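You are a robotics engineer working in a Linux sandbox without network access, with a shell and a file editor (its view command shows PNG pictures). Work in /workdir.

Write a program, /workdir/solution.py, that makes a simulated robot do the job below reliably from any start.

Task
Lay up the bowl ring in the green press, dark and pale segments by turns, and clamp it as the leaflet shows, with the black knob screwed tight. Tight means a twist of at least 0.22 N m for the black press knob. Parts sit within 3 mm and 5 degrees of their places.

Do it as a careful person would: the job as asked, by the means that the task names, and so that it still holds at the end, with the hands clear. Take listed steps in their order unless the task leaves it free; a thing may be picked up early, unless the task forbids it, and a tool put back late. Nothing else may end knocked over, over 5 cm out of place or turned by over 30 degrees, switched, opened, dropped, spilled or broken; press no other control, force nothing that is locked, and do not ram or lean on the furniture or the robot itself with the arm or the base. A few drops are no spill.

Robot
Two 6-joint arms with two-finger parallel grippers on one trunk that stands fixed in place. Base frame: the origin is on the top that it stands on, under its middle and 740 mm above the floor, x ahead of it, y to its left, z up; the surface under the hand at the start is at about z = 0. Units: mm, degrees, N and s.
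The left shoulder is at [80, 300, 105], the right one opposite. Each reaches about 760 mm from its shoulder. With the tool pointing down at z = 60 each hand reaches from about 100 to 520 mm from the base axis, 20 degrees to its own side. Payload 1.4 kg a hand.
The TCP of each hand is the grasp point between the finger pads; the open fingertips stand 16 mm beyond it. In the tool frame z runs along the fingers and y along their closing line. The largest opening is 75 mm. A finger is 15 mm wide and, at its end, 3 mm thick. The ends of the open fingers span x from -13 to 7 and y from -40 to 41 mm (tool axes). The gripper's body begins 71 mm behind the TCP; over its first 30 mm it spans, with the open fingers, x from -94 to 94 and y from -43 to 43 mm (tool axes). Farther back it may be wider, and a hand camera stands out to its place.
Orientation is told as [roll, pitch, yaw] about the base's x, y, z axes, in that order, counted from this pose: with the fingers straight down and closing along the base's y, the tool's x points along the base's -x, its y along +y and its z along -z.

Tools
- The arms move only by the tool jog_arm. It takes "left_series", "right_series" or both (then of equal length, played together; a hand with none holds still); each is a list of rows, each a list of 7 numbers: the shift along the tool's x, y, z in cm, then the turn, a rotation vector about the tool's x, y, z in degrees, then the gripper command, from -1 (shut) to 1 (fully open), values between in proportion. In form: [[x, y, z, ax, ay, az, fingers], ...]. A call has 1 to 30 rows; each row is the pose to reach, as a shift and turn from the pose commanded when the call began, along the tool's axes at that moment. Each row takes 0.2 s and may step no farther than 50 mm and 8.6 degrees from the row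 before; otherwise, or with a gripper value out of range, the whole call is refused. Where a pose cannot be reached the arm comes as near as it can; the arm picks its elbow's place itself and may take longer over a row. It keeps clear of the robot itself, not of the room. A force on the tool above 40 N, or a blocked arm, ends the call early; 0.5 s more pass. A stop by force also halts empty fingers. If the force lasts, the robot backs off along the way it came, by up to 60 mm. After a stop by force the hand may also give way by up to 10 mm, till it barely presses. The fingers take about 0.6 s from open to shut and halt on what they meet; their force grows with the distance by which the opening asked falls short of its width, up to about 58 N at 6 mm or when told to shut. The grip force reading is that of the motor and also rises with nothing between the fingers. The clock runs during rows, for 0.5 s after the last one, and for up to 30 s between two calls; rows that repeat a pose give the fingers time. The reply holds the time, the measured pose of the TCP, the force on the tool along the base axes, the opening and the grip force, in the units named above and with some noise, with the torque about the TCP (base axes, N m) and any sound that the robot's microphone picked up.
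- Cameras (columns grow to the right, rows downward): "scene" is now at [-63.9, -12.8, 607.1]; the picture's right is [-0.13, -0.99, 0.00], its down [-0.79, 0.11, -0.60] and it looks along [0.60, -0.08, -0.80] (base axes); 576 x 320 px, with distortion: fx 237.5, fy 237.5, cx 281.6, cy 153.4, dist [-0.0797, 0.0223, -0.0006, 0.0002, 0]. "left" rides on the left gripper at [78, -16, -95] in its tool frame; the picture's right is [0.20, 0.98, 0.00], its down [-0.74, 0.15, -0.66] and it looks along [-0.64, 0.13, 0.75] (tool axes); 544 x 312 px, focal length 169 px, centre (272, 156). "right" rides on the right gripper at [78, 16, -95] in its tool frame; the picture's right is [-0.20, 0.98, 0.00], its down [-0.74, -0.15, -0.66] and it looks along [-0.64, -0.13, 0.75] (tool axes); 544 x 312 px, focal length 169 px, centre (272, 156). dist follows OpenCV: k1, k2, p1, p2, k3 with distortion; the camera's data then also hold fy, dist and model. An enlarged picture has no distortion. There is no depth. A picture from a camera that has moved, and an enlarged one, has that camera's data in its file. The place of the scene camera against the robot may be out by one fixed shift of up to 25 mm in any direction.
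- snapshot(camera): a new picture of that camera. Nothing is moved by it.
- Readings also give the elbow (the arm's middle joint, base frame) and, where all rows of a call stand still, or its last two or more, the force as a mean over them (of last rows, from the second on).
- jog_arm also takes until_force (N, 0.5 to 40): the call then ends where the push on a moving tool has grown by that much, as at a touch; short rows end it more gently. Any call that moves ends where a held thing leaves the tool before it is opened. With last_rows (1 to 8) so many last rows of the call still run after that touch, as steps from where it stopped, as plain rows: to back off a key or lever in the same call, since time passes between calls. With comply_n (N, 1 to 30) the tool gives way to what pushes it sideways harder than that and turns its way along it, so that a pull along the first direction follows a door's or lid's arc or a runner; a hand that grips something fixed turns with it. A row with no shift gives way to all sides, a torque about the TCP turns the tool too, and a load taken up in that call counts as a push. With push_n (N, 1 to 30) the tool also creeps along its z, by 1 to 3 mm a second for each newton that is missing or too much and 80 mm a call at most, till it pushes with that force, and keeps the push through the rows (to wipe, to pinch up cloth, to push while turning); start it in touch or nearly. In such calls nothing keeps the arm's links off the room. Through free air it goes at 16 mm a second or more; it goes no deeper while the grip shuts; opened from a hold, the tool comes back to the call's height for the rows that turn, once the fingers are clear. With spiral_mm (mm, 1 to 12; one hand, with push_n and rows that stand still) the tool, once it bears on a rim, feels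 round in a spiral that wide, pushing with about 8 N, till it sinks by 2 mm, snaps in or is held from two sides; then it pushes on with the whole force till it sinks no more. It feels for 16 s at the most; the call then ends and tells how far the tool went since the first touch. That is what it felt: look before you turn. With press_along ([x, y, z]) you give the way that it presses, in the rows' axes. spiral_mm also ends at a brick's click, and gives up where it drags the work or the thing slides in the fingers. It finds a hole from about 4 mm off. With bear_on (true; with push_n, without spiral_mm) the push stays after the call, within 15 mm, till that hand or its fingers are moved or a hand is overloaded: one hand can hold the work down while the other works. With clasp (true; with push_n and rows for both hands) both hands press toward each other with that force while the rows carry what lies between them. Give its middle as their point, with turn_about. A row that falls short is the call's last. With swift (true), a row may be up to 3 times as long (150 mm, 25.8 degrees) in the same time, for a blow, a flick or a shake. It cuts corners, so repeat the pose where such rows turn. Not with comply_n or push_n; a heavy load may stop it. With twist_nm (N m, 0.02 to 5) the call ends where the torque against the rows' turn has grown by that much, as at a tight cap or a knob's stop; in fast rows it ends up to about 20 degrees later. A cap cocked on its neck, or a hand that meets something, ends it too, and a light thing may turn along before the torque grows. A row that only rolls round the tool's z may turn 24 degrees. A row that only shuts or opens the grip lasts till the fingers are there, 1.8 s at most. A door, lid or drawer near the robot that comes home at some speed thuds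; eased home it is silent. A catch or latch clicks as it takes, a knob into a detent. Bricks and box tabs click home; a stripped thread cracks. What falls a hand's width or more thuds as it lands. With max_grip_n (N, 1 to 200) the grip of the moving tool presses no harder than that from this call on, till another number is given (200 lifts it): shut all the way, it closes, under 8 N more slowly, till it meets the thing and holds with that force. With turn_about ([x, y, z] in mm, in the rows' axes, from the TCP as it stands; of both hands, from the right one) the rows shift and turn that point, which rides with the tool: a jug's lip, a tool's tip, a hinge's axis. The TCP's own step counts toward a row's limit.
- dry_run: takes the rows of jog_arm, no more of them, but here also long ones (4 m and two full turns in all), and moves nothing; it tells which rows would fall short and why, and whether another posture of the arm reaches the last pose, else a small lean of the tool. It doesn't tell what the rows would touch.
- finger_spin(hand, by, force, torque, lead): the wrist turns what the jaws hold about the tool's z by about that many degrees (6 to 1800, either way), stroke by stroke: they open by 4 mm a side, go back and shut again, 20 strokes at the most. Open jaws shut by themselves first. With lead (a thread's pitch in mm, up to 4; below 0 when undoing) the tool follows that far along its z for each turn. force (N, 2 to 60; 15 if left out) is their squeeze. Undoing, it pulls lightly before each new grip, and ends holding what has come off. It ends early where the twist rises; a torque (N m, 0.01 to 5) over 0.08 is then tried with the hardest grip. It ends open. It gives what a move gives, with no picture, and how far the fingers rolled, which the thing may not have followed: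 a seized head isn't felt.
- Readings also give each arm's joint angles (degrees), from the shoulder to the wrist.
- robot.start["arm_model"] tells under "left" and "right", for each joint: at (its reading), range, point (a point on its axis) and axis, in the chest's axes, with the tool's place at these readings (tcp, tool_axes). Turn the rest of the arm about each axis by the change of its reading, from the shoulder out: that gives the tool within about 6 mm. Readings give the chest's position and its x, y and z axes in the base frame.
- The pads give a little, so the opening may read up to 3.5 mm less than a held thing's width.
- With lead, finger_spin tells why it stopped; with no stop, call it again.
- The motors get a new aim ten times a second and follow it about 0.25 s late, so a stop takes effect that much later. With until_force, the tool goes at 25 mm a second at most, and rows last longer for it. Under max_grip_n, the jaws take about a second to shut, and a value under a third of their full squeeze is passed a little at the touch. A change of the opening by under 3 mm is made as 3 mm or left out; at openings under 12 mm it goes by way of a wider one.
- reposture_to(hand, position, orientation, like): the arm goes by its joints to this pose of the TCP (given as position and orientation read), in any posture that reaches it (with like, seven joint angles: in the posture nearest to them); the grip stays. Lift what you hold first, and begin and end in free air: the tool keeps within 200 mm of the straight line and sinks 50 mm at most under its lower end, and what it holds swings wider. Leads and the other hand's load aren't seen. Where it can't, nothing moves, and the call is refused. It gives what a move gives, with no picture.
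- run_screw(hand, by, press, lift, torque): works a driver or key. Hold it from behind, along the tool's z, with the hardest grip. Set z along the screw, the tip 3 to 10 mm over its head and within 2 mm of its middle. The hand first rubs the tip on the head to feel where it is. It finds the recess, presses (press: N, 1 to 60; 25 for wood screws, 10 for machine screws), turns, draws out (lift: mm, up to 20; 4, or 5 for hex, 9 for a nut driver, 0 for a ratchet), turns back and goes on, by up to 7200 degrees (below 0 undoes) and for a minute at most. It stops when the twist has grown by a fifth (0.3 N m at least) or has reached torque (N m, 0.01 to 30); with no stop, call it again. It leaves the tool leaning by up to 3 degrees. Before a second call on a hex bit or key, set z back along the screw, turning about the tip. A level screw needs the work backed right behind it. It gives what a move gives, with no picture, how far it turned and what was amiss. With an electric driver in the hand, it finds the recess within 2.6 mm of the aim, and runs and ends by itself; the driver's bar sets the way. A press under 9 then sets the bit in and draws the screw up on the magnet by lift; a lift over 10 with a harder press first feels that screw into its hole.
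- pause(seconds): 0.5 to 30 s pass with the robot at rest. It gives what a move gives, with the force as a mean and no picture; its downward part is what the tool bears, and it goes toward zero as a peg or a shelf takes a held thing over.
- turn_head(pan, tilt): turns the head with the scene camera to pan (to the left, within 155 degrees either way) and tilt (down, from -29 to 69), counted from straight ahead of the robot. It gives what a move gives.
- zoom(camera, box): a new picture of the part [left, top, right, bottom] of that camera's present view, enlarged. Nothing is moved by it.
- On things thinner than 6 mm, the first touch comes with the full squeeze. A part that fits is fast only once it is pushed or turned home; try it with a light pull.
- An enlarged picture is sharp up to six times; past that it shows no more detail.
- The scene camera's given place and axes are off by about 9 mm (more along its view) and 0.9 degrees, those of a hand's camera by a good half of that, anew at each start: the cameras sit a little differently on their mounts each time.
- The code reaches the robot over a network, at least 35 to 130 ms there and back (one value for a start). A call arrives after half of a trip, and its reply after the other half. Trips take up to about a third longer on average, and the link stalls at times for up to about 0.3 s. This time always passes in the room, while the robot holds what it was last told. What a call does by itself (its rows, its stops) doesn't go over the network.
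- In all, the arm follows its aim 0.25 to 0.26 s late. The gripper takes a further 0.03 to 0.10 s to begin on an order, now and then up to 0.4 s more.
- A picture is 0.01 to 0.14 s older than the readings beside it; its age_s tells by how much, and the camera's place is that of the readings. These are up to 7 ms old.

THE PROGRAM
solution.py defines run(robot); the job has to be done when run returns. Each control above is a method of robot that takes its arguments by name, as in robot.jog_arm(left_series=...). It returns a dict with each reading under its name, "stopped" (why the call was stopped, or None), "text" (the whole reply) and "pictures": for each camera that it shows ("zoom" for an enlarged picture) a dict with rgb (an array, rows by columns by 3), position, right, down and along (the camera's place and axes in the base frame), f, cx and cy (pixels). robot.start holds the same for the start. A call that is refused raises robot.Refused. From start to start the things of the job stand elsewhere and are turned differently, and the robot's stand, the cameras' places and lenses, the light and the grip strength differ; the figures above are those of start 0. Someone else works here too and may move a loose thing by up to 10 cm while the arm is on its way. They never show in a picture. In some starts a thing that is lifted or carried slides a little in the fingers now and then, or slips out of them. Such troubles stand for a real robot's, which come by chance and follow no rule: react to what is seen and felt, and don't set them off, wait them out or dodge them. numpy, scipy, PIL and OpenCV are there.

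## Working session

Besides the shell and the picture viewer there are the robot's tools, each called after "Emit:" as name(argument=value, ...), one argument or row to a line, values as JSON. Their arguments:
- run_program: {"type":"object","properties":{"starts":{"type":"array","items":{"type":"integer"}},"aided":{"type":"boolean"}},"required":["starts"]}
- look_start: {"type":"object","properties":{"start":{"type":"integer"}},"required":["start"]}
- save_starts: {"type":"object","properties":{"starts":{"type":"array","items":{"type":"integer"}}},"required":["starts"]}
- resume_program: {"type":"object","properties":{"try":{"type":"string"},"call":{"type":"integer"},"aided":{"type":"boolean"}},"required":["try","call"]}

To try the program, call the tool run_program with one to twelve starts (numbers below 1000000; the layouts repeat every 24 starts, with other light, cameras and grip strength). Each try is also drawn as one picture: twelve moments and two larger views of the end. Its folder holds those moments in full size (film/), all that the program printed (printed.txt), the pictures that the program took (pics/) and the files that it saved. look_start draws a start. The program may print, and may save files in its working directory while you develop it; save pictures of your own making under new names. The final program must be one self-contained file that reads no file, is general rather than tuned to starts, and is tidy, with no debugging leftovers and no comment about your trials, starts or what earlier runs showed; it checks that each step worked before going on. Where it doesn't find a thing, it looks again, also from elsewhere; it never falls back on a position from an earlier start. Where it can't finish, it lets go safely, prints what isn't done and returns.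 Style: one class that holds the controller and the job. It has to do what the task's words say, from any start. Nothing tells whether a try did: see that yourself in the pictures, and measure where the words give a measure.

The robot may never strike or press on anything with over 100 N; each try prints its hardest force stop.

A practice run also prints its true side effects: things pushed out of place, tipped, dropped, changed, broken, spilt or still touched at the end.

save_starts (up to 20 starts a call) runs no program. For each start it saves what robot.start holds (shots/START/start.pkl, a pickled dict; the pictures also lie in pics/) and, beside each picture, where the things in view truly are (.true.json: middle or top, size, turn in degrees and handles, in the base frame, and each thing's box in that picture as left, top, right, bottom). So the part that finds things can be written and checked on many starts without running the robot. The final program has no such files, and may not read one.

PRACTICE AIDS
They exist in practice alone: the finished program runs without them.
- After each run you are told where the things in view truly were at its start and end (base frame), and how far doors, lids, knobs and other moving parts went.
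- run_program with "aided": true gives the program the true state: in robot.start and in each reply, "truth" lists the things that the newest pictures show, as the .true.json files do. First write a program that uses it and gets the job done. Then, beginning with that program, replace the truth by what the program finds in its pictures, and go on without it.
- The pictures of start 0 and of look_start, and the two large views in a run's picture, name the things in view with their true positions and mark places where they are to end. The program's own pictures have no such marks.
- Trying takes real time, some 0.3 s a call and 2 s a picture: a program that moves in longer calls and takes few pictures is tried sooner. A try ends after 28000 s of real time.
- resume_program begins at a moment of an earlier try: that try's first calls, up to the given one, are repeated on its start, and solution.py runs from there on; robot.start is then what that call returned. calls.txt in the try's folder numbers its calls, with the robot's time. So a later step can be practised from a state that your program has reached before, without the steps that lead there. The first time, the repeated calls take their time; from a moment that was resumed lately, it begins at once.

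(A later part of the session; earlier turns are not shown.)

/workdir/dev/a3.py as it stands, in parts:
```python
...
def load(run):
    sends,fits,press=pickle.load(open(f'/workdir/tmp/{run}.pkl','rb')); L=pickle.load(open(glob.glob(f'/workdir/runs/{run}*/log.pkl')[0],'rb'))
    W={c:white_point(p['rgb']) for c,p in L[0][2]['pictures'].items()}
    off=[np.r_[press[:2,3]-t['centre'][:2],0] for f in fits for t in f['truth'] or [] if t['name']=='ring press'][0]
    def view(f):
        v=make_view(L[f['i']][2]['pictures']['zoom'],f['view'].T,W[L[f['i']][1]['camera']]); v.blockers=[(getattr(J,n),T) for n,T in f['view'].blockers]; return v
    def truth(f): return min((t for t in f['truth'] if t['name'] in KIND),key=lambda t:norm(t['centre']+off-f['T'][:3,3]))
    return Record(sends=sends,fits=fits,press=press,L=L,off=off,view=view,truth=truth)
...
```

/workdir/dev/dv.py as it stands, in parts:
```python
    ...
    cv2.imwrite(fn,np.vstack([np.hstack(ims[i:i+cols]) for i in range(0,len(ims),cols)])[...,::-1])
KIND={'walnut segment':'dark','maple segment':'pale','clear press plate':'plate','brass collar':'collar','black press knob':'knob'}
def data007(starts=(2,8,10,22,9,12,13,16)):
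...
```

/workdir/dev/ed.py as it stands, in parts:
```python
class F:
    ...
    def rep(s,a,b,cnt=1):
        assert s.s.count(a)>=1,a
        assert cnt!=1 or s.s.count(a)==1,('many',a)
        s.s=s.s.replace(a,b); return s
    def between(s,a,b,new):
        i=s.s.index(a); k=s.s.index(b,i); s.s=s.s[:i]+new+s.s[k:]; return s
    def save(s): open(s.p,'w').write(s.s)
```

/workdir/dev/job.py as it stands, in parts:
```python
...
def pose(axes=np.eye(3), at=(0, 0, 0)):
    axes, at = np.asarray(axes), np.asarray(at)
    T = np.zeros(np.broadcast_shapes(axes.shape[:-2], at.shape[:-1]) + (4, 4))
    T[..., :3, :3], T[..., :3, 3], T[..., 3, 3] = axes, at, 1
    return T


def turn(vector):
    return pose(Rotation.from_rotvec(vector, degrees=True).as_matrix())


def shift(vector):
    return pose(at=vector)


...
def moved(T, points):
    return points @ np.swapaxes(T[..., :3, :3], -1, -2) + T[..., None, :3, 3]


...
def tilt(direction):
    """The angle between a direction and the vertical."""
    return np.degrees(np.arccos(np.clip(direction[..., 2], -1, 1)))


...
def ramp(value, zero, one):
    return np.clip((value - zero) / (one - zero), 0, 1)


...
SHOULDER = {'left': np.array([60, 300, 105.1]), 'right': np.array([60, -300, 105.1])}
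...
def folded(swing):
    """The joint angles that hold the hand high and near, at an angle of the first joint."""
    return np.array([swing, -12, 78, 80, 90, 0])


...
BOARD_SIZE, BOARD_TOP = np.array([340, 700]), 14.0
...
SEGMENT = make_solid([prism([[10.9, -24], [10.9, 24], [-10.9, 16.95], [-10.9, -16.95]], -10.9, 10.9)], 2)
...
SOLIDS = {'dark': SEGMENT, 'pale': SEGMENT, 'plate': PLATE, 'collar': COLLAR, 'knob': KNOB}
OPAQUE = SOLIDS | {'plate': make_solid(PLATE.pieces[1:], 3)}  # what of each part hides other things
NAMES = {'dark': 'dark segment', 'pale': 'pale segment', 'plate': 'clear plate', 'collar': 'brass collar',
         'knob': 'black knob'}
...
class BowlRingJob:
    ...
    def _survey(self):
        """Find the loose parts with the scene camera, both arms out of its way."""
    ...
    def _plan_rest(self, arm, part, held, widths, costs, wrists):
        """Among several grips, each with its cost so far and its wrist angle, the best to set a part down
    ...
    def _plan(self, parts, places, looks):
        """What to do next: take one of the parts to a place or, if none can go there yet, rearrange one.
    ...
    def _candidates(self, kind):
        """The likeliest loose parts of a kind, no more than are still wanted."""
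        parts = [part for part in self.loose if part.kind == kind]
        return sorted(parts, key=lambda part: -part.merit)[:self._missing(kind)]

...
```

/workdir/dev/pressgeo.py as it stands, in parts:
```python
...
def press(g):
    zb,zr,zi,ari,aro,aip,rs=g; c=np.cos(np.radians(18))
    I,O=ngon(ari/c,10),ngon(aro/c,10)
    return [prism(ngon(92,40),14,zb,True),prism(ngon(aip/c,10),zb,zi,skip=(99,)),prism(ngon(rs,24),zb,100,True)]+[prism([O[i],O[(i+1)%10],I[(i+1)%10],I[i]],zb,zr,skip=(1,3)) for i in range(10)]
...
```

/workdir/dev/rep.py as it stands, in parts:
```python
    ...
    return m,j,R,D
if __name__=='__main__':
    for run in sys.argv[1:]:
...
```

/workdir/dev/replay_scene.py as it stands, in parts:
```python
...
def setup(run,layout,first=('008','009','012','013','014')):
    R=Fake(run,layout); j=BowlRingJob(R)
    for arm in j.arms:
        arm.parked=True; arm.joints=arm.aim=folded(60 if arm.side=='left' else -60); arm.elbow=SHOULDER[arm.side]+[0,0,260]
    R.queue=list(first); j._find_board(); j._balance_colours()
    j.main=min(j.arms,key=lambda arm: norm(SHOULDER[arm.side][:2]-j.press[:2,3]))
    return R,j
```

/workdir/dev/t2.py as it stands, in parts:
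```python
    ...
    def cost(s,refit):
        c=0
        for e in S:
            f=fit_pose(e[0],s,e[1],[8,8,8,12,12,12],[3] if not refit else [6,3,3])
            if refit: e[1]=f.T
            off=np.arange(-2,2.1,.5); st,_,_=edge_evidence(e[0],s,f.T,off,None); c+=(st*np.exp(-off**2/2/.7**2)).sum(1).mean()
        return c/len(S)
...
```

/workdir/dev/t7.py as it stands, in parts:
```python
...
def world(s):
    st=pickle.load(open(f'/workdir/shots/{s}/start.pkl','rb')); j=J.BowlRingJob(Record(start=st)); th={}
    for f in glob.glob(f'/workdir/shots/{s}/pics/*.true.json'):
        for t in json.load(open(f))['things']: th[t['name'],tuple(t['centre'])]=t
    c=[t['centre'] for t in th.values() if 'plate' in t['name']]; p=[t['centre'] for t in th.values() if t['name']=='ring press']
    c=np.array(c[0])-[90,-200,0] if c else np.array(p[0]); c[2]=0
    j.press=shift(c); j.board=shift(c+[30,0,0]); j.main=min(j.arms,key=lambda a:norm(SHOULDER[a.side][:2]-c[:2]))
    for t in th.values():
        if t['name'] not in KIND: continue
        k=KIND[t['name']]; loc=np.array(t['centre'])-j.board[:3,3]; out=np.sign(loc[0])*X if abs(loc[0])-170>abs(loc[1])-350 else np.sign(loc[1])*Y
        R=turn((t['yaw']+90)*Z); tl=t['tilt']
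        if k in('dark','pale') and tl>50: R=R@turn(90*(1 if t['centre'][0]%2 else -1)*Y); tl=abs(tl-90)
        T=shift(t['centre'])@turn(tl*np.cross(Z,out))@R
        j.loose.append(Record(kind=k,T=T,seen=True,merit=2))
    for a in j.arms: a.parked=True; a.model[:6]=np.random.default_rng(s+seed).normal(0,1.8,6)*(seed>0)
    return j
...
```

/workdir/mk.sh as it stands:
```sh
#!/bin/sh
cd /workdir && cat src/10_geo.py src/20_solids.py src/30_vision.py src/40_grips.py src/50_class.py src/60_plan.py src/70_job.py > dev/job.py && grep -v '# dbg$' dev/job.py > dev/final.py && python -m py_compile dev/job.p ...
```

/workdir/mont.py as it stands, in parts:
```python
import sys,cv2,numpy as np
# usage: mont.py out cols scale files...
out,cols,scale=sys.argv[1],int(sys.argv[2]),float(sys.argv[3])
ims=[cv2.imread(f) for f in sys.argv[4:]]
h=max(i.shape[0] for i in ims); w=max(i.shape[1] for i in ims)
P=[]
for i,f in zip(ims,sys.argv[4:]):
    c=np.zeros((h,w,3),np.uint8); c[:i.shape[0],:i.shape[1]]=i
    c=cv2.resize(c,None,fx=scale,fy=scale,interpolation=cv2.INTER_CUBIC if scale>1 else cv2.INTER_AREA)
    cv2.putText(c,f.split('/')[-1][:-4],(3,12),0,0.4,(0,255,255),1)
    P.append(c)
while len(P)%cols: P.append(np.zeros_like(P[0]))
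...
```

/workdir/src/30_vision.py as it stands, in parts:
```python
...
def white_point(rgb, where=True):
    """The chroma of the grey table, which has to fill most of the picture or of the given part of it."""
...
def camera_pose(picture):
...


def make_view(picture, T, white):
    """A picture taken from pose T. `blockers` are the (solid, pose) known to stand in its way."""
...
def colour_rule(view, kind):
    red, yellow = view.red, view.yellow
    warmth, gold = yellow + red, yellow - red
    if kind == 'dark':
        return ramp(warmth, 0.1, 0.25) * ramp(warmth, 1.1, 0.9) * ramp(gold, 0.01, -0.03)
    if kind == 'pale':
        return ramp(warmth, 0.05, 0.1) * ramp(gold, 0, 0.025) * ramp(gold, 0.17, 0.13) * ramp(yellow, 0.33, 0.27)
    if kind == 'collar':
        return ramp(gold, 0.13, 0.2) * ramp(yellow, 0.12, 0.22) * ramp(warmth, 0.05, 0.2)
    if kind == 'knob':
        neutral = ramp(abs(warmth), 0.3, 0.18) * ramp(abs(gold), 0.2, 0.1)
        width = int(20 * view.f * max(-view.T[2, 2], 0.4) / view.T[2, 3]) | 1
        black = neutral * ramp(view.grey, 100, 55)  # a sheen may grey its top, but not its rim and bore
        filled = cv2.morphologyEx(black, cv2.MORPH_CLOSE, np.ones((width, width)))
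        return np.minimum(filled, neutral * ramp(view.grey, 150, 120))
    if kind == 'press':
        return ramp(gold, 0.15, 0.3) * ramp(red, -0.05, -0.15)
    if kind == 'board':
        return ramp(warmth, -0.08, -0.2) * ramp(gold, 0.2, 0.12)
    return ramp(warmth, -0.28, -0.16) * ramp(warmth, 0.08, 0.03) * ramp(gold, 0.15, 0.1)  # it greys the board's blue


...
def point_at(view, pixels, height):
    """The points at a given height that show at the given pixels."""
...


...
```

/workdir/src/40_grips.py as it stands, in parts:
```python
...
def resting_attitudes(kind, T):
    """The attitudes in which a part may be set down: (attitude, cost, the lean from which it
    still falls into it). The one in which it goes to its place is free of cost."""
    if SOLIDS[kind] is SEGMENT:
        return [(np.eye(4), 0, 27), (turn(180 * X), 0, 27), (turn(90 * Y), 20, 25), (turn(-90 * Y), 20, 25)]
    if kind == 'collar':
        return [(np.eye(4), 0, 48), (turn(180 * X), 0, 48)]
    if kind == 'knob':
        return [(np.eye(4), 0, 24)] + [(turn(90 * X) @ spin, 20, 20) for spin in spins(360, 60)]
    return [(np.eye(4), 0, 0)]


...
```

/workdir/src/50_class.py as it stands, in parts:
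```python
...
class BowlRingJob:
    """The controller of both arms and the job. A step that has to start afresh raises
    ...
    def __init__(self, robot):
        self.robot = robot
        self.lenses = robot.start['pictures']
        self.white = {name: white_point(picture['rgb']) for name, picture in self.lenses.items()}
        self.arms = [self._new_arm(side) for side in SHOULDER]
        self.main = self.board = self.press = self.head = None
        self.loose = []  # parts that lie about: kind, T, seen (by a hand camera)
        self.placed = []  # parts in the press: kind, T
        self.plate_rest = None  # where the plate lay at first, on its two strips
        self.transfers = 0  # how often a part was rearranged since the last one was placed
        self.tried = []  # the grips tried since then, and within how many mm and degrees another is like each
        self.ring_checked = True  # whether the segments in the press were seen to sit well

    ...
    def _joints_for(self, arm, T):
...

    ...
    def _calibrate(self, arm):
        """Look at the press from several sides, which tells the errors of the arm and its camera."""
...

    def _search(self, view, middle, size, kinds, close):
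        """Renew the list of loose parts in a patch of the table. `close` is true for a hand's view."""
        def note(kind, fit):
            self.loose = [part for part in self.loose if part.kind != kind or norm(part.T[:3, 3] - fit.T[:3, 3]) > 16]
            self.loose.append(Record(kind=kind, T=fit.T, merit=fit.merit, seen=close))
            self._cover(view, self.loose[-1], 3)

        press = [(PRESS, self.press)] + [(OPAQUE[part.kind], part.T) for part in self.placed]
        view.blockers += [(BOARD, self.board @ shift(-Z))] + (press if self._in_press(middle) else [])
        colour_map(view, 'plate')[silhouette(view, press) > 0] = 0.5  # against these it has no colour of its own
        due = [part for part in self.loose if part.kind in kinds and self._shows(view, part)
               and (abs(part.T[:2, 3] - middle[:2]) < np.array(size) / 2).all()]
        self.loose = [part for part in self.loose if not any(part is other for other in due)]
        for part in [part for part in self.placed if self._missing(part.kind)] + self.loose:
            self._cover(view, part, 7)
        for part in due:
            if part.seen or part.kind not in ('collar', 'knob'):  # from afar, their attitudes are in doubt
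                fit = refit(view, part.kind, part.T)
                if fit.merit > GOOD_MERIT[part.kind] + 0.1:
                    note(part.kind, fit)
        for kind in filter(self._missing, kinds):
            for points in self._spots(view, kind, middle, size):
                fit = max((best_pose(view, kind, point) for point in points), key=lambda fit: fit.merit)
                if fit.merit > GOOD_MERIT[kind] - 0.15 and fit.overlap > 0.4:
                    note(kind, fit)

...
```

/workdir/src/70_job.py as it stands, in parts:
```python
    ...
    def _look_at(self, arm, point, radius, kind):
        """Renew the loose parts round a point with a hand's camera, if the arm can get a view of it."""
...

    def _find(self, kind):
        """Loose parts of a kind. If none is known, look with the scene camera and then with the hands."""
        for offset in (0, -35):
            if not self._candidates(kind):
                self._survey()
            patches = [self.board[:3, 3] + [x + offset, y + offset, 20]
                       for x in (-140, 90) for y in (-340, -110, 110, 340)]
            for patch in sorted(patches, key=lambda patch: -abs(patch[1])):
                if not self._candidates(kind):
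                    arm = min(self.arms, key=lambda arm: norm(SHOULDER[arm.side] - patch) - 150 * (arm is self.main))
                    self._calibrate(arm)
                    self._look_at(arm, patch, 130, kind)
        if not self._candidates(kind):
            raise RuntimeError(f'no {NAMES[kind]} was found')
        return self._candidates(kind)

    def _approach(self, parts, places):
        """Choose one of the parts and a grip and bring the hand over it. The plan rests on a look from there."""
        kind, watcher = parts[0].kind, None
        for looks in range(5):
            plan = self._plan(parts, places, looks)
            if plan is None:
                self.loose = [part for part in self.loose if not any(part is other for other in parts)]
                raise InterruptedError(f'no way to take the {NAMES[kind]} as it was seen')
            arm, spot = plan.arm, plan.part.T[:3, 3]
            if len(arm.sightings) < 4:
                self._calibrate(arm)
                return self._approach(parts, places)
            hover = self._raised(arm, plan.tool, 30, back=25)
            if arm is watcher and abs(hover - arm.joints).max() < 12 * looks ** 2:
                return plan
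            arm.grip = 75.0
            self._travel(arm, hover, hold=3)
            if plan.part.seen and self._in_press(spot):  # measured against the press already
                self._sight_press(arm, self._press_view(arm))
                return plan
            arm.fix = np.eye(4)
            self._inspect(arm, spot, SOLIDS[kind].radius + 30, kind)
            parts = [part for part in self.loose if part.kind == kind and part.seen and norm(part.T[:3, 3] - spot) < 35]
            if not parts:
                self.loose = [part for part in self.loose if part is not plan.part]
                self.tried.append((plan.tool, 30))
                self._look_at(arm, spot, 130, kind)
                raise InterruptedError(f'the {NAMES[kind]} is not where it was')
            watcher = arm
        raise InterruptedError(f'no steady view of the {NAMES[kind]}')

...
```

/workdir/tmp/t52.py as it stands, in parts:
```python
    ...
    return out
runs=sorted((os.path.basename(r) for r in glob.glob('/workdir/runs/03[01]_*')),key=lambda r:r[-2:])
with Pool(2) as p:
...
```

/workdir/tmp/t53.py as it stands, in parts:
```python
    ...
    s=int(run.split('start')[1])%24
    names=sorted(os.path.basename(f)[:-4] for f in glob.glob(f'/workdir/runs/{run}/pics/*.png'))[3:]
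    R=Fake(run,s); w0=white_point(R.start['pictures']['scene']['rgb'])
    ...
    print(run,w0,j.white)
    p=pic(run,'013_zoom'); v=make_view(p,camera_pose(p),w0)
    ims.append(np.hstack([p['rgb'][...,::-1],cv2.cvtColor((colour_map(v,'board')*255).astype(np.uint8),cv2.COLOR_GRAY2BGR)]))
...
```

Emit:
save_starts(
  starts=[3060,3061,3062,3063,3064,3065,3066,3067,3068,3069,3070,3071,3072,3073,3074,3075,3076,3077,3078,3079],
)

```text
shots/3060: start.pkl, pics/000_scene.true.json, pics/000_right.true.json, pics/000_left.true.json
shots/3061: start.pkl, pics/000_scene.true.json, pics/000_right.true.json, pics/000_left.true.json
shots/3062: start.pkl, pics/000_scene.true.json, pics/000_right.true.json, pics/000_left.true.json
shots/3063: start.pkl, pics/000_scene.true.json, pics/000_right.true.json, pics/000_left.true.json
shots/3064: start.pkl, pics/000_scene.true.json, pics/000_right.true.json, pics/000_left.true.json
shots/3065: start.pkl, pics/000_scene.true.json, pics/000_right.true.json, pics/000_left.true.json
shots/3066: start.pkl, pics/000_scene.true.json, pics/000_right.true.json, pics/000_left.true.json
shots/3067: start.pkl, pics/000_scene.true.json, pics/000_right.true.json, pics/000_left.true.json
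shots/3068: start.pkl, pics/000_scene.true.json, pics/000_right.true.json, pics/000_left.true.json
shots/3069: start.pkl, pics/000_scene.true.json, pics/000_right.true.json, pics/000_left.true.json
shots/3070: start.pkl, pics/000_scene.true.json, pics/000_right.true.json, pics/000_left.true.json
shots/3071: start.pkl, pics/000_scene.true.json, pics/000_right.true.json, pics/000_left.true.json
shots/3072: start.pkl, pics/000_scene.true.json, pics/000_right.true.json, pics/000_left.true.json
shots/3073: start.pkl, pics/000_scene.true.json, pics/000_right.true.json, pics/000_left.true.json
shots/3074: start.pkl, pics/000_scene.true.json, pics/000_right.true.json, pics/000_left.true.json
shots/3075: start.pkl, pics/000_scene.true.json, pics/000_right.true.json, pics/000_left.true.json
shots/3076: start.pkl, pics/000_scene.true.json, pics/000_right.true.json, pics/000_left.true.json
shots/3077: start.pkl, pics/000_scene.true.json, pics/000_right.true.json, pics/000_left.true.json
shots/3078: start.pkl, pics/000_scene.true.json, pics/000_right.true.json, pics/000_left.true.json
shots/3079: start.pkl, pics/000_scene.true.json, pics/000_right.true.json, pics/000_left.true.json
```

Emit:
save_starts(
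  starts=[3080,3081,3082,3083,3084,3085,3086,3087,3088,3089,3090,3091,3092,3093,3094,3095,3096,3097,3098,3099],
)

```text
shots/3080: start.pkl, pics/000_scene.true.json, pics/000_right.true.json, pics/000_left.true.json
shots/3081: start.pkl, pics/000_scene.true.json, pics/000_right.true.json, pics/000_left.true.json
shots/3082: start.pkl, pics/000_scene.true.json, pics/000_right.true.json, pics/000_left.true.json
shots/3083: start.pkl, pics/000_scene.true.json, pics/000_right.true.json, pics/000_left.true.json
shots/3084: start.pkl, pics/000_scene.true.json, pics/000_right.true.json, pics/000_left.true.json
shots/3085: start.pkl, pics/000_scene.true.json, pics/000_right.true.json, pics/000_left.true.json
shots/3086: start.pkl, pics/000_scene.true.json, pics/000_right.true.json, pics/000_left.true.json
shots/3087: start.pkl, pics/000_scene.true.json, pics/000_right.true.json, pics/000_left.true.json
shots/3088: start.pkl, pics/000_scene.true.json, pics/000_right.true.json, pics/000_left.true.json
shots/3089: start.pkl, pics/000_scene.true.json, pics/000_right.true.json, pics/000_left.true.json
shots/3090: start.pkl, pics/000_scene.true.json, pics/000_right.true.json, pics/000_left.true.json
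shots/3091: start.pkl, pics/000_scene.true.json, pics/000_right.true.json, pics/000_left.true.json
shots/3092: start.pkl, pics/000_scene.true.json, pics/000_right.true.json, pics/000_left.true.json
shots/3093: start.pkl, pics/000_scene.true.json, pics/000_right.true.json, pics/000_left.true.json
shots/3094: start.pkl, pics/000_scene.true.json, pics/000_right.true.json, pics/000_left.true.json
shots/3095: start.pkl, pics/000_scene.true.json, pics/000_right.true.json, pics/000_left.true.json
shots/3096: start.pkl, pics/000_scene.true.json, pics/000_right.true.json, pics/000_left.true.json
shots/3097: start.pkl, pics/000_scene.true.json, pics/000_right.true.json, pics/000_left.true.json
shots/3098: start.pkl, pics/000_scene.true.json, pics/000_right.true.json, pics/000_left.true.json
shots/3099: start.pkl, pics/000_scene.true.json, pics/000_right.true.json, pics/000_left.true.json
```

Emit:
save_starts(
  starts=[3100,3101,3102,3103,3104,3105,3106,3107,3108,3109,3110,3111,3112,3113,3114,3115,3116,3117,3118,3119],
)

```text
shots/3100: start.pkl, pics/000_scene.true.json, pics/000_right.true.json, pics/000_left.true.json
shots/3101: start.pkl, pics/000_scene.true.json, pics/000_right.true.json, pics/000_left.true.json
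shots/3102: start.pkl, pics/000_scene.true.json, pics/000_right.true.json, pics/000_left.true.json
shots/3103: start.pkl, pics/000_scene.true.json, pics/000_right.true.json, pics/000_left.true.json
shots/3104: start.pkl, pics/000_scene.true.json, pics/000_right.true.json, pics/000_left.true.json
shots/3105: start.pkl, pics/000_scene.true.json, pics/000_right.true.json, pics/000_left.true.json
shots/3106: start.pkl, pics/000_scene.true.json, pics/000_right.true.json, pics/000_left.true.json
shots/3107: start.pkl, pics/000_scene.true.json, pics/000_right.true.json, pics/000_left.true.json
shots/3108: start.pkl, pics/000_scene.true.json, pics/000_right.true.json, pics/000_left.true.json
shots/3109: start.pkl, pics/000_scene.true.json, pics/000_right.true.json, pics/000_left.true.json
shots/3110: start.pkl, pics/000_scene.true.json, pics/000_right.true.json, pics/000_left.true.json
shots/3111: start.pkl, pics/000_scene.true.json, pics/000_right.true.json, pics/000_left.true.json
shots/3112: start.pkl, pics/000_scene.true.json, pics/000_right.true.json, pics/000_left.true.json
shots/3113: start.pkl, pics/000_scene.true.json, pics/000_right.true.json, pics/000_left.true.json
shots/3114: start.pkl, pics/000_scene.true.json, pics/000_right.true.json, pics/000_left.true.json
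shots/3115: start.pkl, pics/000_scene.true.json, pics/000_right.true.json, pics/000_left.true.json
shots/3116: start.pkl, pics/000_scene.true.json, pics/000_right.true.json, pics/000_left.true.json
shots/3117: start.pkl, pics/000_scene.true.json, pics/000_right.true.json, pics/000_left.true.json
shots/3118: start.pkl, pics/000_scene.true.json, pics/000_right.true.json, pics/000_left.true.json
shots/3119: start.pkl, pics/000_scene.true.json, pics/000_right.true.json, pics/000_left.true.json
```

```bash
cd /workdir && cat > tmp/t56.py <<'E'
import sys,glob,os; sys.path.insert(0,'/workdir/dev')
from replay_scene import *
np.set_printoptions(precision=3)
rows=[]
for s in range(3000,3120):
    d=f'/workdir/shots/{s}/pics'; th={}
    for f in glob.glob(f'/workdir/shots/{s%24}/pics/000_*.true.json')+glob.glob(d+'/000_*.true.json'):
        for t in json.load(open(f))['things']: th[t['name']]=t
    pl=th['clear press plate']['centre']; board=shift([pl[0]-60,pl[1]+200,0]); main='left' if pl[1]>-200 else 'right'
    for c in ('scene','left','right'):
        p=json.load(open(f'{d}/000_{c}.json')); p['rgb']=cv2.imread(f'{d}/000_{c}.png')[...,::-1].copy()
        view=make_view(p,camera_pose(p),0)
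        pixels = np.stack(np.meshgrid(*map(np.arange, view.size)), -1)
        local = moved(inv(board), point_at(view, pixels, 0))[..., :2]
        beyond = (abs(local) - BOARD_SIZE / 2).max(-1)
        bare = (beyond > 45) & (beyond < 220) & (local[..., 0] < BOARD_SIZE[0] / 2 + 50) & (view.grey > 80)
        w=white_point(p['rgb'],bare) if bare.sum()>500 else np.full(2,np.nan); first=white_point(p['rgb'])
        v=make_view(p,camera_pose(p),w); tab=bare&(abs(v.red)<0.04)&(abs(v.yellow)<0.04)
        blue=(beyond<-40)&(v.red+v.yellow<-0.12)&(abs(v.yellow-v.red)<0.12)&(v.grey>50)
        g=p['rgb'].astype(np.float32).mean(2); lap=abs(g-cv2.GaussianBlur(g,(0,0),1.2))
        noise=np.median(lap[blue]) if blue.sum()>500 else np.nan
        sharp=np.percentile(lap,99.5)
        rows.append(dict(s=s,c=c,main=c==main,level=np.median(view.grey[bare]) if bare.sum() else np.nan,bare=bare.sum(),share=tab.sum()/max(1,bare.sum()),wr=w[0],wy=w[1],first=abs(first-w).max(),blue=np.median((v.red+v.yellow)[blue]) if blue.sum()>500 else np.nan,blevel=np.median(view.grey[blue]) if blue.sum()>500 else np.nan,noise=noise,sharp=sharp))
pickle.dump(rows,open('/workdir/tmp/camstats.pkl','wb'))
for grp,sel in (('scene',lambda r:r['c']=='scene'),('main',lambda r:r['main']),('other',lambda r:r['c']!='scene' and not r['main'])):
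    R=[r for r in rows if sel(r)]; print(grp)
    for k in ('level','bare','share','wr','wy','first','blue','blevel','noise','sharp'):
        a=sorted((r for r in R if np.isfinite(r[k])),key=lambda r:r[k])
        if a: print('  ',k,len(a),'lo',[(r['s'],round(float(r[k]),2)) for r in a[:3]],'med',round(float(a[len(a)//2][k]),2),'hi',[(r['s'],round(float(r[k]),2)) for r in a[-3:]])
E
python3 tmp/t56.py 2>&1 | grep -v -i warn
```

```text
scene
   level 120 lo [(3072, 153.63), (3091, 159.87), (3009, 159.9)] med 186.74 hi [(3010, 220.59), (3065, 226.58), (3016, 230.58)]
   bare 120 lo [(3099, 25786.0), (3087, 26775.0), (3076, 26821.0)] med 39056.0 hi [(3041, 52187.0), (3070, 52670.0), (3078, 52826.0)]
   share 120 lo [(3047, 0.95), (3060, 0.96), (3020, 0.97)] med 0.99 hi [(3114, 1.0), (3080, 1.0), (3046, 1.0)]
   wr 120 lo [(3109, -0.07), (3055, -0.05), (3018, -0.05)] med -0.01 hi [(3115, 0.05), (3047, 0.09), (3116, 0.1)]
   wy 120 lo [(3037, -0.06), (3082, -0.06), (3055, -0.05)] med -0.02 hi [(3027, 0.03), (3047, 0.03), (3116, 0.04)]
   first 120 lo [(3010, 0.0), (3041, 0.0), (3112, 0.0)] med 0.0 hi [(3071, 0.0), (3023, 0.01), (3106, 0.01)]
   blue 120 lo [(3060, -0.31), (3084, -0.3), (3012, -0.3)] med -0.27 hi [(3027, -0.24), (3068, -0.24), (3116, -0.24)]
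   blevel 120 lo [(3072, 96.98), (3069, 100.6), (3057, 100.89)] med 120.16 hi [(3065, 146.55), (3013, 149.41), (3016, 155.31)]
   noise 120 lo [(3046, 1.18), (3089, 1.19), (3050, 1.23)] med 1.72 hi [(3031, 2.37), (3088, 2.48), (3110, 2.49)]
   sharp 120 lo [(3099, 29.9), (3087, 30.55), (3041, 30.74)] med 48.17 hi [(3056, 68.3), (3078, 71.09), (3088, 71.73)]
main
   level 120 lo [(3064, 148.38), (3088, 152.17), (3032, 154.55)] med 185.5 hi [(3087, 233.04), (3106, 233.52), (3009, 234.87)]
   bare 120 lo [(3025, 8435.0), (3060, 8479.0), (3036, 8483.0)] med 15746.0 hi [(3027, 64840.0), (3037, 65194.0), (3003, 65627.0)]
   share 120 lo [(3009, 0.87), (3036, 0.88), (3057, 0.89)] med 0.98 hi [(3031, 1.0), (3013, 1.0), (3085, 1.0)]
   wr 120 lo [(3025, -0.2), (3005, -0.11), (3010, -0.1)] med -0.01 hi [(3113, 0.06), (3026, 0.07), (3041, 0.07)]
   wy 120 lo [(3025, -0.12), (3031, -0.08), (3010, -0.08)] med -0.02 hi [(3008, 0.03), (3106, 0.03), (3041, 0.04)]
   first 120 lo [(3099, 0.0), (3027, 0.0), (3068, 0.0)] med 0.0 hi [(3011, 0.14), (3048, 0.15), (3097, 0.15)]
   blue 120 lo [(3003, -0.29), (3092, -0.28), (3091, -0.28)] med -0.26 hi [(3105, -0.22), (3028, -0.22), (3093, -0.21)]
   blevel 120 lo [(3032, 109.33), (3039, 109.35), (3094, 111.88)] med 132.21 hi [(3101, 159.71), (3009, 167.77), (3040, 173.41)]
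   noise 120 lo [(3084, 0.65), (3076, 0.69), (3010, 0.71)] med 1.22 hi [(3109, 2.44), (3091, 2.7), (3103, 3.01)]
   sharp 120 lo [(3007, 21.03), (3112, 21.25), (3076, 21.71)] med 38.96 hi [(3060, 74.97), (3038, 77.31), (3082, 79.51)]
other
   level 120 lo [(3033, 140.61), (3091, 141.5), (3084, 147.41)] med 181.05 hi [(3038, 225.88), (3040, 227.41), (3034, 252.53)]
   bare 120 lo [(3097, 24854.0), (3033, 24894.0), (3060, 25154.0)] med 27444.0 hi [(3039, 28173.0), (3010, 28213.0), (3094, 28319.0)]
   share 120 lo [(3034, 0.41), (3035, 0.81), (3018, 0.97)] med 0.99 hi [(3023, 1.0), (3065, 1.0), (3017, 1.0)]
   wr 120 lo [(3115, -0.1), (3069, -0.09), (3020, -0.08)] med -0.01 hi [(3116, 0.05), (3044, 0.05), (3108, 0.05)]
   wy 120 lo [(3020, -0.13), (3035, -0.08), (3069, -0.08)] med -0.02 hi [(3108, 0.03), (3044, 0.03), (3027, 0.03)]
   first 120 lo [(3070, 0.0), (3038, 0.0), (3014, 0.0)] med 0.0 hi [(3027, 0.0), (3045, 0.0), (3069, 0.01)]
   blue 120 lo [(3062, -0.31), (3082, -0.3), (3070, -0.3)] med -0.26 hi [(3103, -0.22), (3088, -0.22), (3064, -0.21)]
   blevel 120 lo [(3033, 99.56), (3066, 102.51), (3058, 103.74)] med 131.8 hi [(3019, 169.95), (3034, 176.28), (3035, 178.06)]
   noise 120 lo [(3060, 0.56), (3007, 0.62), (3116, 0.63)] med 1.05 hi [(3031, 1.68), (3040, 1.8), (3114, 1.86)]
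   sharp 120 lo [(3116, 16.82), (3076, 17.13), (3103, 17.38)] med 38.42 hi [(3106, 75.63), (3104, 76.77), (3008, 77.92)]
```

```bash
cd /workdir && cat > tmp/edit52.py <<'E'
import sys; sys.path.insert(0,'/workdir/dev')
from ed import F
F('40_grips.py').rep('''    still falls into it). The one in which it goes to its place is free of cost."""''','''    still falls into it). The one with its top up is free of cost."""''').rep('''(turn(180 * X), 0, 27)''','''(turn(180 * X), 10, 27)''').save()
f=F('50_class.py')
f.rep('''    def _search(self, view, middle, size, kinds, close):''','''    def _top_up(self, T):
        """A segment's pose with z toward its top, which looks like its underside: the top is the upper
        face or, where it has toppled off the board, the one that looks away from there."""
        local = moved(inv(self.board), T[None, :3, 3])[0, :2]
        edge = np.argmax(abs(local) - BOARD_SIZE / 2)
        return T if T[:3, 2] @ (Z + np.sign(local[edge]) * self.board[:3, edge]) > 0 else T @ turn(180 * X)

    def _search(self, view, middle, size, kinds, close):''')
f.rep('''            self.loose = [part for part in self.loose if part.kind != kind or norm(part.T[:3, 3] - fit.T[:3, 3]) > 16]
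            self.loose.append(Record(kind=kind, T=fit.T, merit=fit.merit, seen=close))
''','''            T = self._top_up(fit.T) if SOLIDS[kind] is SEGMENT else fit.T
            self.loose = [part for part in self.loose if part.kind != kind or norm(part.T[:3, 3] - T[:3, 3]) > 16]
            self.loose.append(Record(kind=kind, T=T, merit=fit.merit, seen=close))
''')
f.save()
E
python3 tmp/edit52.py && ./mk.sh && cat > tmp/t57.py <<'E'
import sys,glob,os,time; sys.path.insert(0,'/workdir/dev')
from replay_scene import *
from multiprocessing import Pool
def truth(s):
    th={}
    for k in [s]+[k for k in range(3000,3120) if k%24==s]:
        for f in sorted(glob.glob(f'/workdir/shots/{k}/pics/000_*.true.json')):
            for t in json.load(open(f))['things']:
                if not any(t['name']==n and norm(np.subtract(c,t['centre']))<5 for n,c in th): th[(t['name'],tuple(t['centre']))]=t
    return list(th.values())
KIND={'walnut segment':'dark','maple segment':'pale','clear press plate':'plate','brass collar':'collar','black press knob':'knob'}
def scene(s):
    class R: start=pickle.load(open(f'/workdir/shots/{s}/start.pkl','rb'))
    j=BowlRingJob(R); th=truth(s)
    for arm in j.arms: arm.parked=True; arm.joints=arm.aim=folded(60 if arm.side=='left' else -60)
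    pl=[t for t in th if 'plate' in t['name']][0]['centre']; j.press=shift([pl[0]-90,pl[1]+200,0]); j.board=shift([30,0,0])@j.press
    j.main=min(j.arms,key=lambda arm: norm(SHOULDER[arm.side][:2]-j.press[:2,3]))
    for t in th:
        if t['name'] in KIND:
            k=KIND[t['name']]; c=np.array(t['centre']); T=shift(c)@turn((t['yaw']+90)*Z)
            if t['tilt']>80 and SOLIDS[k] is SEGMENT:
                psi=np.radians(t['yaw']); y=-np.array([np.cos(psi),np.sin(psi),0]); T=pose(np.c_[Z,y,np.cross(Z,y)],c)
                if j._top_up(T) is not T: T=pose(np.c_[-Z,y,np.cross(-Z,y)],c)
            j.loose.append(Record(kind=k,T=T,merit=2,seen=True,tilt=t['tilt']))
    return j
orig=job.resting_attitudes
def one(s):
    j=scene(s); out=[]
    for part in j.loose:
        if part.tilt>80 and SOLIDS[part.kind] is SEGMENT:
            line=f"{s} {part.kind} {part.T[:2,3]} long {'up' if part.T[2,0]>0 else 'dn'}"
            for pen in (0,10):
                job.resting_attitudes=lambda kind,T: [(np.eye(4), 0, 27), (turn(180 * X), pen, 27), (turn(90 * Y), 20, 25), (turn(-90 * Y), 20, 25)]
                plan=j._plan([part],[],0)
                if plan is None: line+=' | none'; continue
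                _,tool,final,_=j._plan_rest(plan.arm,part,plan.held[None],[plan.width],np.zeros(1),j._joints_for(plan.arm,plan.tool)[5:])
                line+=f" | {plan.arm.side[0]} w{plan.width:.0f} cost {plan.cost:.1f} pick {tilt(-plan.tool[:3,2]):.0f} put {tilt(-tool[:3,2]):.0f} top {final[2,2]:.0f}"
            out.append(line)
    return out
if __name__=='__main__':
    with Pool(2) as p:
        for r in p.imap(one,range(24)):
            for l in r: print(l)
E
OMP_NUM_THREADS=1 python3 tmp/t57.py
```

```text
  1838 dev/job.py
  1815 dev/final.py
  3653 total
2 dark [251. 306.] long up | l w48 cost 10.9 pick 28 put 35 top -1 | l w22 cost 15.4 pick 32 put 63 top 1
5 dark [326. 506.] long up | l w48 cost 11.0 pick 21 put 42 top 1 | l w48 cost 11.0 pick 21 put 42 top 1
5 pale [ 258. -127.] long dn | l w22 cost 16.8 pick 25 put 63 top 1 | l w22 cost 16.8 pick 25 put 63 top 1
6 pale [251. 402.] long dn | l w22 cost 15.0 pick 18 put 63 top 1 | l w22 cost 15.0 pick 18 put 63 top 1
6 pale [253.  -8.] long up | l w48 cost 10.9 pick 28 put 35 top -1 | r w48 cost 12.8 pick 32 put 32 top 1
8 dark [255. 448.] long up | l w48 cost 11.6 pick 25 put 39 top -1 | l w22 cost 15.4 pick 14 put 63 top 1
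8 pale [248. -83.] long dn | l w22 cost 14.4 pick 18 put 63 top 1 | l w22 cost 14.4 pick 18 put 63 top 1
9 pale [ 260. -594.] long up | r w48 cost 11.0 pick 46 put 27 top -1 | r w48 cost 12.6 pick 18 put 46 top 1
10 dark [245. 299.] long dn | l w22 cost 17.0 pick 17 put 63 top 1 | l w22 cost 17.0 pick 17 put 63 top 1
11 dark [197. -53.] long up | r w48 cost 12.4 pick 21 put 42 top -1 | r w48 cost 16.1 pick 25 put 39 top 1
11 pale [ 206. -290.] long up | r w22 cost 17.9 pick 25 put 63 top 1 | r w22 cost 17.9 pick 25 put 63 top 1
12 dark [151.  49.] long up | r w22 cost 15.1 pick 25 put 63 top 1 | r w22 cost 15.1 pick 25 put 63 top 1
12 pale [ 155. -484.] long dn | r w22 cost 15.7 pick 25 put 63 top 1 | r w22 cost 15.7 pick 25 put 63 top 1
13 dark [255. -80.] long dn | r w22 cost 16.1 pick 7 put 63 top 1 | r w22 cost 16.1 pick 7 put 63 top 1
13 dark [ 251. -489.] long up | r w48 cost 13.0 pick 21 put 42 top -1 | r w48 cost 13.3 pick 18 put 46 top 1
15 dark [335. 513.] long dn | l w22 cost 14.7 pick 14 put 63 top 1 | l w22 cost 14.7 pick 14 put 63 top 1
15 pale [254. 389.] long up | l w48 cost 11.0 pick 28 put 35 top -1 | l w22 cost 15.3 pick 14 put 63 top 1
16 dark [238. 320.] long up | l w48 cost 10.9 pick 28 put 35 top -1 | l w22 cost 18.0 pick 30 put 63 top 1
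17 pale [370. 508.] long dn | l w22 cost 14.8 pick 11 put 63 top 1 | l w22 cost 14.8 pick 11 put 63 top 1
18 pale [250. -21.] long dn | l w22 cost 13.9 pick 14 put 63 top 1 | l w22 cost 13.9 pick 14 put 63 top 1
19 dark [ 248. -458.] long dn | r w22 cost 16.5 pick 28 put 63 top 1 | r w22 cost 16.5 pick 28 put 63 top 1
20 pale [196.  49.] long up | r w48 cost 11.7 pick 25 put 39 top -1 | l w48 cost 14.9 pick 28 put 35 top 1
```

```bash
cd /workdir && cat > tmp/t58.py <<'E'
import sys; sys.path.insert(0,'/workdir/tmp')
from t57 import *
for s in range(24):
    th=truth(s); pl=[t for t in th if 'plate' in t['name']][0]['centre']; bc=np.array([pl[0]-60,pl[1]+200,0])
    for t in th:
        if t['name'] in('brass collar','black press knob') and t['tilt']>3: print(s,t['name'],np.array(t['centre'])-bc,t['yaw'],t['tilt'])
for f in sorted(glob.glob('/workdir/runs/*/log.pkl')):
    s=int(f.split('/')[-2].split('start')[-1])
    if s%24==2 and int(f.split('/')[-2][:3])>=15:
        log=pickle.load(open(f,'rb')); seq=[]
        for name,k,r,tag in log:
            for t in (r.get('truth') or []):
                if isinstance(t,dict) and t['name']=='brass collar':
                    e=(tuple(t['centre']),t['yaw'],t['tilt'])
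                    if not seq or seq[-1]!=e: seq.append(e)
        print(f,seq[:1],seq[-1:])
E
python3 tmp/t58.py
```

```text
2 brass collar [183. -75.  13.] 91.0 90
8 black press knob [ -11. -361.   18.] -116.0 50
10 brass collar [177.  -7.  13.] 26.0 51
10 black press knob [  -3. -371.   20.] -175.0 90
22 black press knob [ -54. -364.   13.] -83.0 15Traceback (most recent call last):
  File "/workdir/tmp/t58.py", line 11, in <module>
    for name,k,r,tag in log:
        ^^^^^^^^^^^^
ValueError: not enough values to unpack (expected 4, got 3)
```

```bash
cd /workdir && cat > tmp/t58.py <<'E'
import sys; sys.path.insert(0,'/workdir/tmp')
from t57 import *
for s,tl in ((2,90),(10,51)):
    j=scene(s); part=[p for p in j.loose if p.kind=='collar'][0]; j.loose=[p for p in j.loose if p.kind in('collar','knob')]
    part.T=shift(part.T[:3,3])@turn(tl*Y)
    line=f"{s} {part.T[:3,3]}"
    for pen in (0,10):
        job.resting_attitudes=lambda kind,T: [(np.eye(4), 0, 48), (turn(180 * X), pen, 48)]
        plan=j._plan([part],[],0)
        if plan is None: line+=' | none'; continue
        _,tool,final,_=j._plan_rest(plan.arm,part,plan.held[None],[plan.width],np.zeros(1),j._joints_for(plan.arm,plan.tool)[5:])
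        line+=f" | {plan.arm.side[0]} w{plan.width:.0f} cost {plan.cost:.1f} pick {tilt(-plan.tool[:3,2]):.0f} put {tilt(-tool[:3,2]):.0f} top {final[2,2]:.0f} dir {plan.tool[:3,2].round(2)}"
    print(line)
for f in sorted(glob.glob('/workdir/runs/*/log.pkl')):
    s=int(f.split('/')[-2].split('start')[-1])
    if s%24==2 and int(f.split('/')[-2][:3])>=15:
        log=pickle.load(open(f,'rb')); seq=[]
        for e in log:
            tr=e[2].get('truth') or []
            tr=tr.get('things',[]) if isinstance(tr,dict) else tr
            for t in tr:
                if t['name']=='brass collar':
                    e=(tuple(t['centre']),t['yaw'],t['tilt'])
                    if not seq or seq[-1]!=e: seq.append(e)
        print(f,seq[:1],seq[-1:])
E
python3 tmp/t58.py
```

```text
2 [633.  55.  13.] | l w26 cost 11.5 pick 42 put 28 top -1 dir [ 0.7 -0.  -0.7] | l w26 cost 21.5 pick 42 put 28 top -1 dir [ 0.7 -0.  -0.7]
10 [627. 123.  13.] | l w26 cost 12.5 pick 35 put 40 top 1 dir [ 0.6 -0.  -0.8] | l w26 cost 12.5 pick 35 put 40 top 1 dir [ 0.6 -0.  -0.8]
/workdir/runs/019_start2/log.pkl [((633.0, 55.0, 13.0), 91.0, 90)] [((633.0, 55.0, 13.0), 91.0, 90)]
/workdir/runs/020_start2/log.pkl [] []
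/workdir/runs/021_start2/log.pkl [((633.0, 55.0, 13.0), 91.0, 90)] [((633.0, 55.0, 13.0), 91.0, 90)]
/workdir/runs/022_start2/log.pkl [((633.0, 55.0, 13.0), 91.0, 90)] [((633.0, 55.0, 13.0), 91.0, 90)]
/workdir/runs/023_start2/log.pkl [((633.0, 55.0, 13.0), 91.0, 90)] [((667.0, -84.0, 13.0), 95.0, 90)]
/workdir/runs/025_start2/log.pkl [((633.0, 55.0, 13.0), 91.0, 90)] [((420.0, 130.0, 79.0), 97.0, 180)]
/workdir/runs/027_start26/log.pkl [((633.0, 55.0, 13.0), 91.0, 90)] [((419.0, 130.0, 79.0), 102.0, 180)]
```

```bash
cd /workdir && cp dev/job.py dev/job_before53.py && cat > tmp/edit53.py <<'E'
import sys; sys.path.insert(0,'/workdir/dev')
from ed import F
f=F('30_vision.py')
f.rep('''    warmth, gold = yellow + red, yellow - red
''','''    warmth, gold = yellow + red, yellow - red
    glare = ramp(view.grey, 225, 245)  # where the picture is blown out, all that is known is that the thing is light
''')
f.rep('''ramp(warmth, 1.1, 0.9) * ramp(gold, 0.01, -0.03)''','''ramp(warmth, 1.1, 0.9) * ramp(gold, 0.01, -0.03) * (1 - glare)''')
f.rep('''        return ramp(warmth, 0.05, 0.1) * ramp(gold, 0, 0.025) * ramp(gold, 0.17, 0.13) * ramp(yellow, 0.33, 0.27)
''','''        cream = ramp(warmth, 0.05, 0.1) * ramp(gold, 0, 0.025) * ramp(gold, 0.17, 0.13) * ramp(yellow, 0.33, 0.27)
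        return np.maximum(cream, 0.5 * glare)
''')
f.rep('''ramp(warmth, -0.08, -0.2) * ramp(gold, 0.2, 0.12)''','''ramp(warmth, -0.08, -0.2) * ramp(gold, 0.2, 0.12) * (1 - glare)''')
f.save()
E
python3 tmp/edit53.py && ./mk.sh && cat > tmp/t59.py <<'E'
import sys,glob,os,time; sys.path.insert(0,'/workdir/tmp'); sys.path.insert(0,'/workdir/dev')
import importlib
sys.modules['job']=importlib.import_module(sys.argv[1])
import replay_scene
from t57 import *
GAIN=[1]; pic0=replay_scene.pic
def pic(run,name):
    d=pic0(run,name)
    if 'left' not in name and 'right' not in name: d['rgb']=np.clip(d['rgb']*GAIN[0],0,255).astype(np.uint8)
    return d
replay_scene.pic=pic
def one(a):
    run,target=a; s=int(run.split('start')[1])%24
    g=pic0(run,'013_zoom')['rgb'].mean(2); level=np.percentile(g,75); GAIN[0]=max(1,target/level) if target else 1.0
    names=sorted(os.path.basename(f)[:-4] for f in glob.glob(f'/workdir/runs/{run}/pics/*.png'))[3:]
    try: R,j=setup(run,s,[n.split('_')[0] for n in names]); j._survey()
    except Exception as e: return run,target,None,repr(e)
    th=truth(s); pl=[t for t in th if 'plate' in t['name']][0]['centre']; W=j.press@shift([90-pl[0],-200-pl[1],0])
    res={k:[0,0] for k in SOLIDS}
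    for k in SOLIDS:
        for p in j._candidates(k):
            ok=any(KIND.get(t['name'])==k and norm(moved(W,np.array([t['centre']]))[0]-p.T[:3,3])<14 for t in th); res[k][not ok]+=1
    return run,target,res,(j.board[:2,3]-j.press[:2,3]).round()
if __name__=='__main__':
    runs=sorted(os.path.basename(r) for r in glob.glob('/workdir/runs/03[01]_*'))
    with Pool(2) as p:
        for target in map(int,sys.argv[2:]):
            tot={k:np.zeros(2,int) for k in SOLIDS}; bad=[]
            for run,_,res,info in p.imap(one,[(r,target) for r in runs]):
                if res is None: bad.append((run[-4:],info[:30])); continue
                if norm(info-[30,0])>6: bad.append((run[-4:],info))
                for k in res: tot[k]+=res[k]
            print(sys.argv[1],target,{k:tuple(map(int,v)) for k,v in tot.items()},bad,flush=True)
E
(OMP_NUM_THREADS=1 python3 tmp/t59.py job_before53 0 290; OMP_NUM_THREADS=1 python3 tmp/t59.py job 0 290) 2>&1 | tail
```

```text
  1840 dev/job.py
  1817 dev/final.py
  3657 total

The above exception was the direct cause of the following exception:

Traceback (most recent call last):
  File "/workdir/tmp/t59.py", line 29, in <module>
    for run,_,res,info in p.imap(one,[(r,target) for r in runs]):
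                          ~~~~~~^^^^^^^^^^^^^^^^^^^^^^^^^^^^^^^^
FileNotFoundError: [Errno 2] No such file or directory: '/workdir/runs/030_start2412/pics/013_zoom.json'
```

```bash
cd /workdir && python3 - <<'E'
s=open('tmp/t59.py').read()
a=s.index("    g=pic0(run"); b=s.index("    names=sorted"); c=s.index("    try: R,j")
s=s[:a]+s[b:c]+s[a:b].replace("'013_zoom'","names[3]")+s[c:]
open('tmp/t59.py','w').write(s)
E
(OMP_NUM_THREADS=1 python3 tmp/t59.py job_before53 0 290; OMP_NUM_THREADS=1 python3 tmp/t59.py job 0 290) 2>&1 | tail
```

```text
job_before53 0 {'dark': (112, 3), 'pale': (104, 1), 'plate': (24, 0), 'collar': (24, 0), 'knob': (22, 0)} []
job_before53 290 {'dark': (108, 7), 'pale': (47, 3), 'plate': (23, 1), 'collar': (23, 1), 'knob': (22, 1)} [('2402', array([51., 25.]))]
job 0 {'dark': (112, 3), 'pale': (110, 1), 'plate': (24, 0), 'collar': (24, 0), 'knob': (22, 0)} []
job 290 {'dark': (112, 3), 'pale': (85, 4), 'plate': (24, 0), 'collar': (24, 0), 'knob': (23, 0)} []
```

```bash
cd /workdir && cat > tmp/edit54.py <<'E'
import sys; sys.path.insert(0,'/workdir/dev')
from ed import F
F('50_class.py').rep('''        self.plate_rest = None ''','''        self.doubted = []  # parts that were not as they seemed
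        self.plate_rest = None ''').save()
f=F('70_job.py')
f.between('''    def _find(self, kind):''','''        if not self._candidates(kind):
            raise RuntimeError(f'no {NAMES''','''    def _look_round(self, point, kind):
        """Renew the loose parts in a wide circle round a point, with the hand that is handiest for it."""
        arm = min(self.arms, key=lambda arm: norm(SHOULDER[arm.side] - point) - 150 * (arm is self.main))
        self._calibrate(arm)
        self._look_at(arm, point, 130, kind)

    def _doubt(self, part):
        """Forget a part that is not as it seemed."""
        self.loose = [other for other in self.loose if other is not part]
        self.doubted.append(part)

    def _find(self, kind):
        """Loose parts of a kind. If none is known, look with the scene camera and then with the hands.

        In the first round the scene camera is not believed about spots where it was wrong before.
        """
        for offset, doubted in ((0, self.doubted), (-35, [])):
            if not self._candidates(kind):
                self._survey()
                self.loose = [part for part in self.loose if not any(
                    part.kind == other.kind == kind and norm((part.T - other.T)[:3, 3]) < 20 for other in doubted)]
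            patches = [self.board[:3, 3] + [x + offset, y + offset, 20]
                       for x in (-140, 90) for y in (-340, -110, 110, 340)]
            for patch in sorted(patches, key=lambda patch: -abs(patch[1])):
                if not self._candidates(kind):
                    self._look_round(patch, kind)
''')
f.rep('''                self.loose = [part for part in self.loose if not any(part is other for other in parts)]
                raise''','''                self._doubt(parts[0])
                self._look_round(parts[0].T[:3, 3], kind)
                raise''')
f.rep('''                self.loose = [part for part in self.loose if part is not plan.part]
                self.tried.append((plan.tool, 30))''','''                self._doubt(plan.part)
                self.tried.append((plan.tool, 30))''')
f.save()
E
python3 tmp/edit54.py && ./mk.sh; awk '{printf "%s:%s:%s ", $1, int($2), substr($4,1,4)} END {print ""}' runs/031_start2421/calls.txt | tr ' ' '\n' | grep -v ":jog_" | tr '\n' ' ' | sed 's/:zoom//g' | cut -c1-1200; echo; ls runs/031_start2421/pics | grep png | tr '\n' ' ' | sed 's/_zoom.png//g' | cut -c1-500; ls runs/031_start2421/film
```

```text
  1856 dev/job.py
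  1833 dev/final.py
  3689 total
1:0:repo 3:5:repo 5:9:turn 6:10:paus 7:11:snap 8:11 9:12:turn 10:13:paus 11:13:snap 12:14 13:14 14:14 15:19 16:20 17:23 20:30 22:32 24:35 26:38 28:42 30:45 32:50 47:70 48:71 59:86 65:95 66:96 79:112 86:124 87:124 98:143 100:146 102:149 104:152 106:156 113:169 114:170 124:189 132:202 133:202 142:217 156:234 158:240 164:252 165:252 174:269 176:272 185:287 186:287 195:305 197:308 204:321 205:321 212:329 213:329 220:337 221:337 230:352 232:356 240:369 241:369 250:382 258:395 259:395 268:407 274:419 275:419 283:430 285:433 287:437 289:439 296:450 297:450 311:466 312:466 321:479 327:488 328:488 339:502 347:515 348:515 359:531 365:542 366:543 375:555 382:568 383:569 403:593 405:597 407:600 409:604 416:614 417:615 424:623 425:624 430:629 431:629 440:642 442:644 450:656 451:657 458:664 459:665 465:671 466:672 472:678 473:679 482:690 489:702 490:703 495:708 496:709 502:715 503:716 506:719 507:720 513:727 514:728  

000_left.png 000_right.png 000_scene.png 009_scene.png 010 013_scene.png 014 015 016 017 019 020 024 027 029 032 034 037 039 058 059 073 080 081 097 105 106 120 122 125 127 129 138 139 150 160 161 171 186 188 195 196 206 208 218 219 229 231 239 240 248 249 256 257 267 269 278 279 288 297 298 307 314 315 323 326 328 330 337 338 353 354 363 370 371 382 391 392 403 410 411 420 428 429 450 452 454 456 463 464 471 472 478 479 488 490 498 499 507 508 514 515 521 522 531 539 540 545 546 552 553 556 557
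00_0s.png
01_27s.png
02_62s.png
03_98s.png
04_140s.png
05_202s.png
06_329s.png
07_457s.png
08_594s.png
09_694s.png
10_814s.png
11_934s.png
```

```bash
cd /workdir && P=runs/031_start2421/pics; python3 mont.py tmp/m.png 3 0.72 $(for n in 171 186 188 195 196 206 208 218 219 229 231 239 240 248 249 256 257 267; do echo $P/${n}_zoom.png; done)
```

```text
(no output)
```

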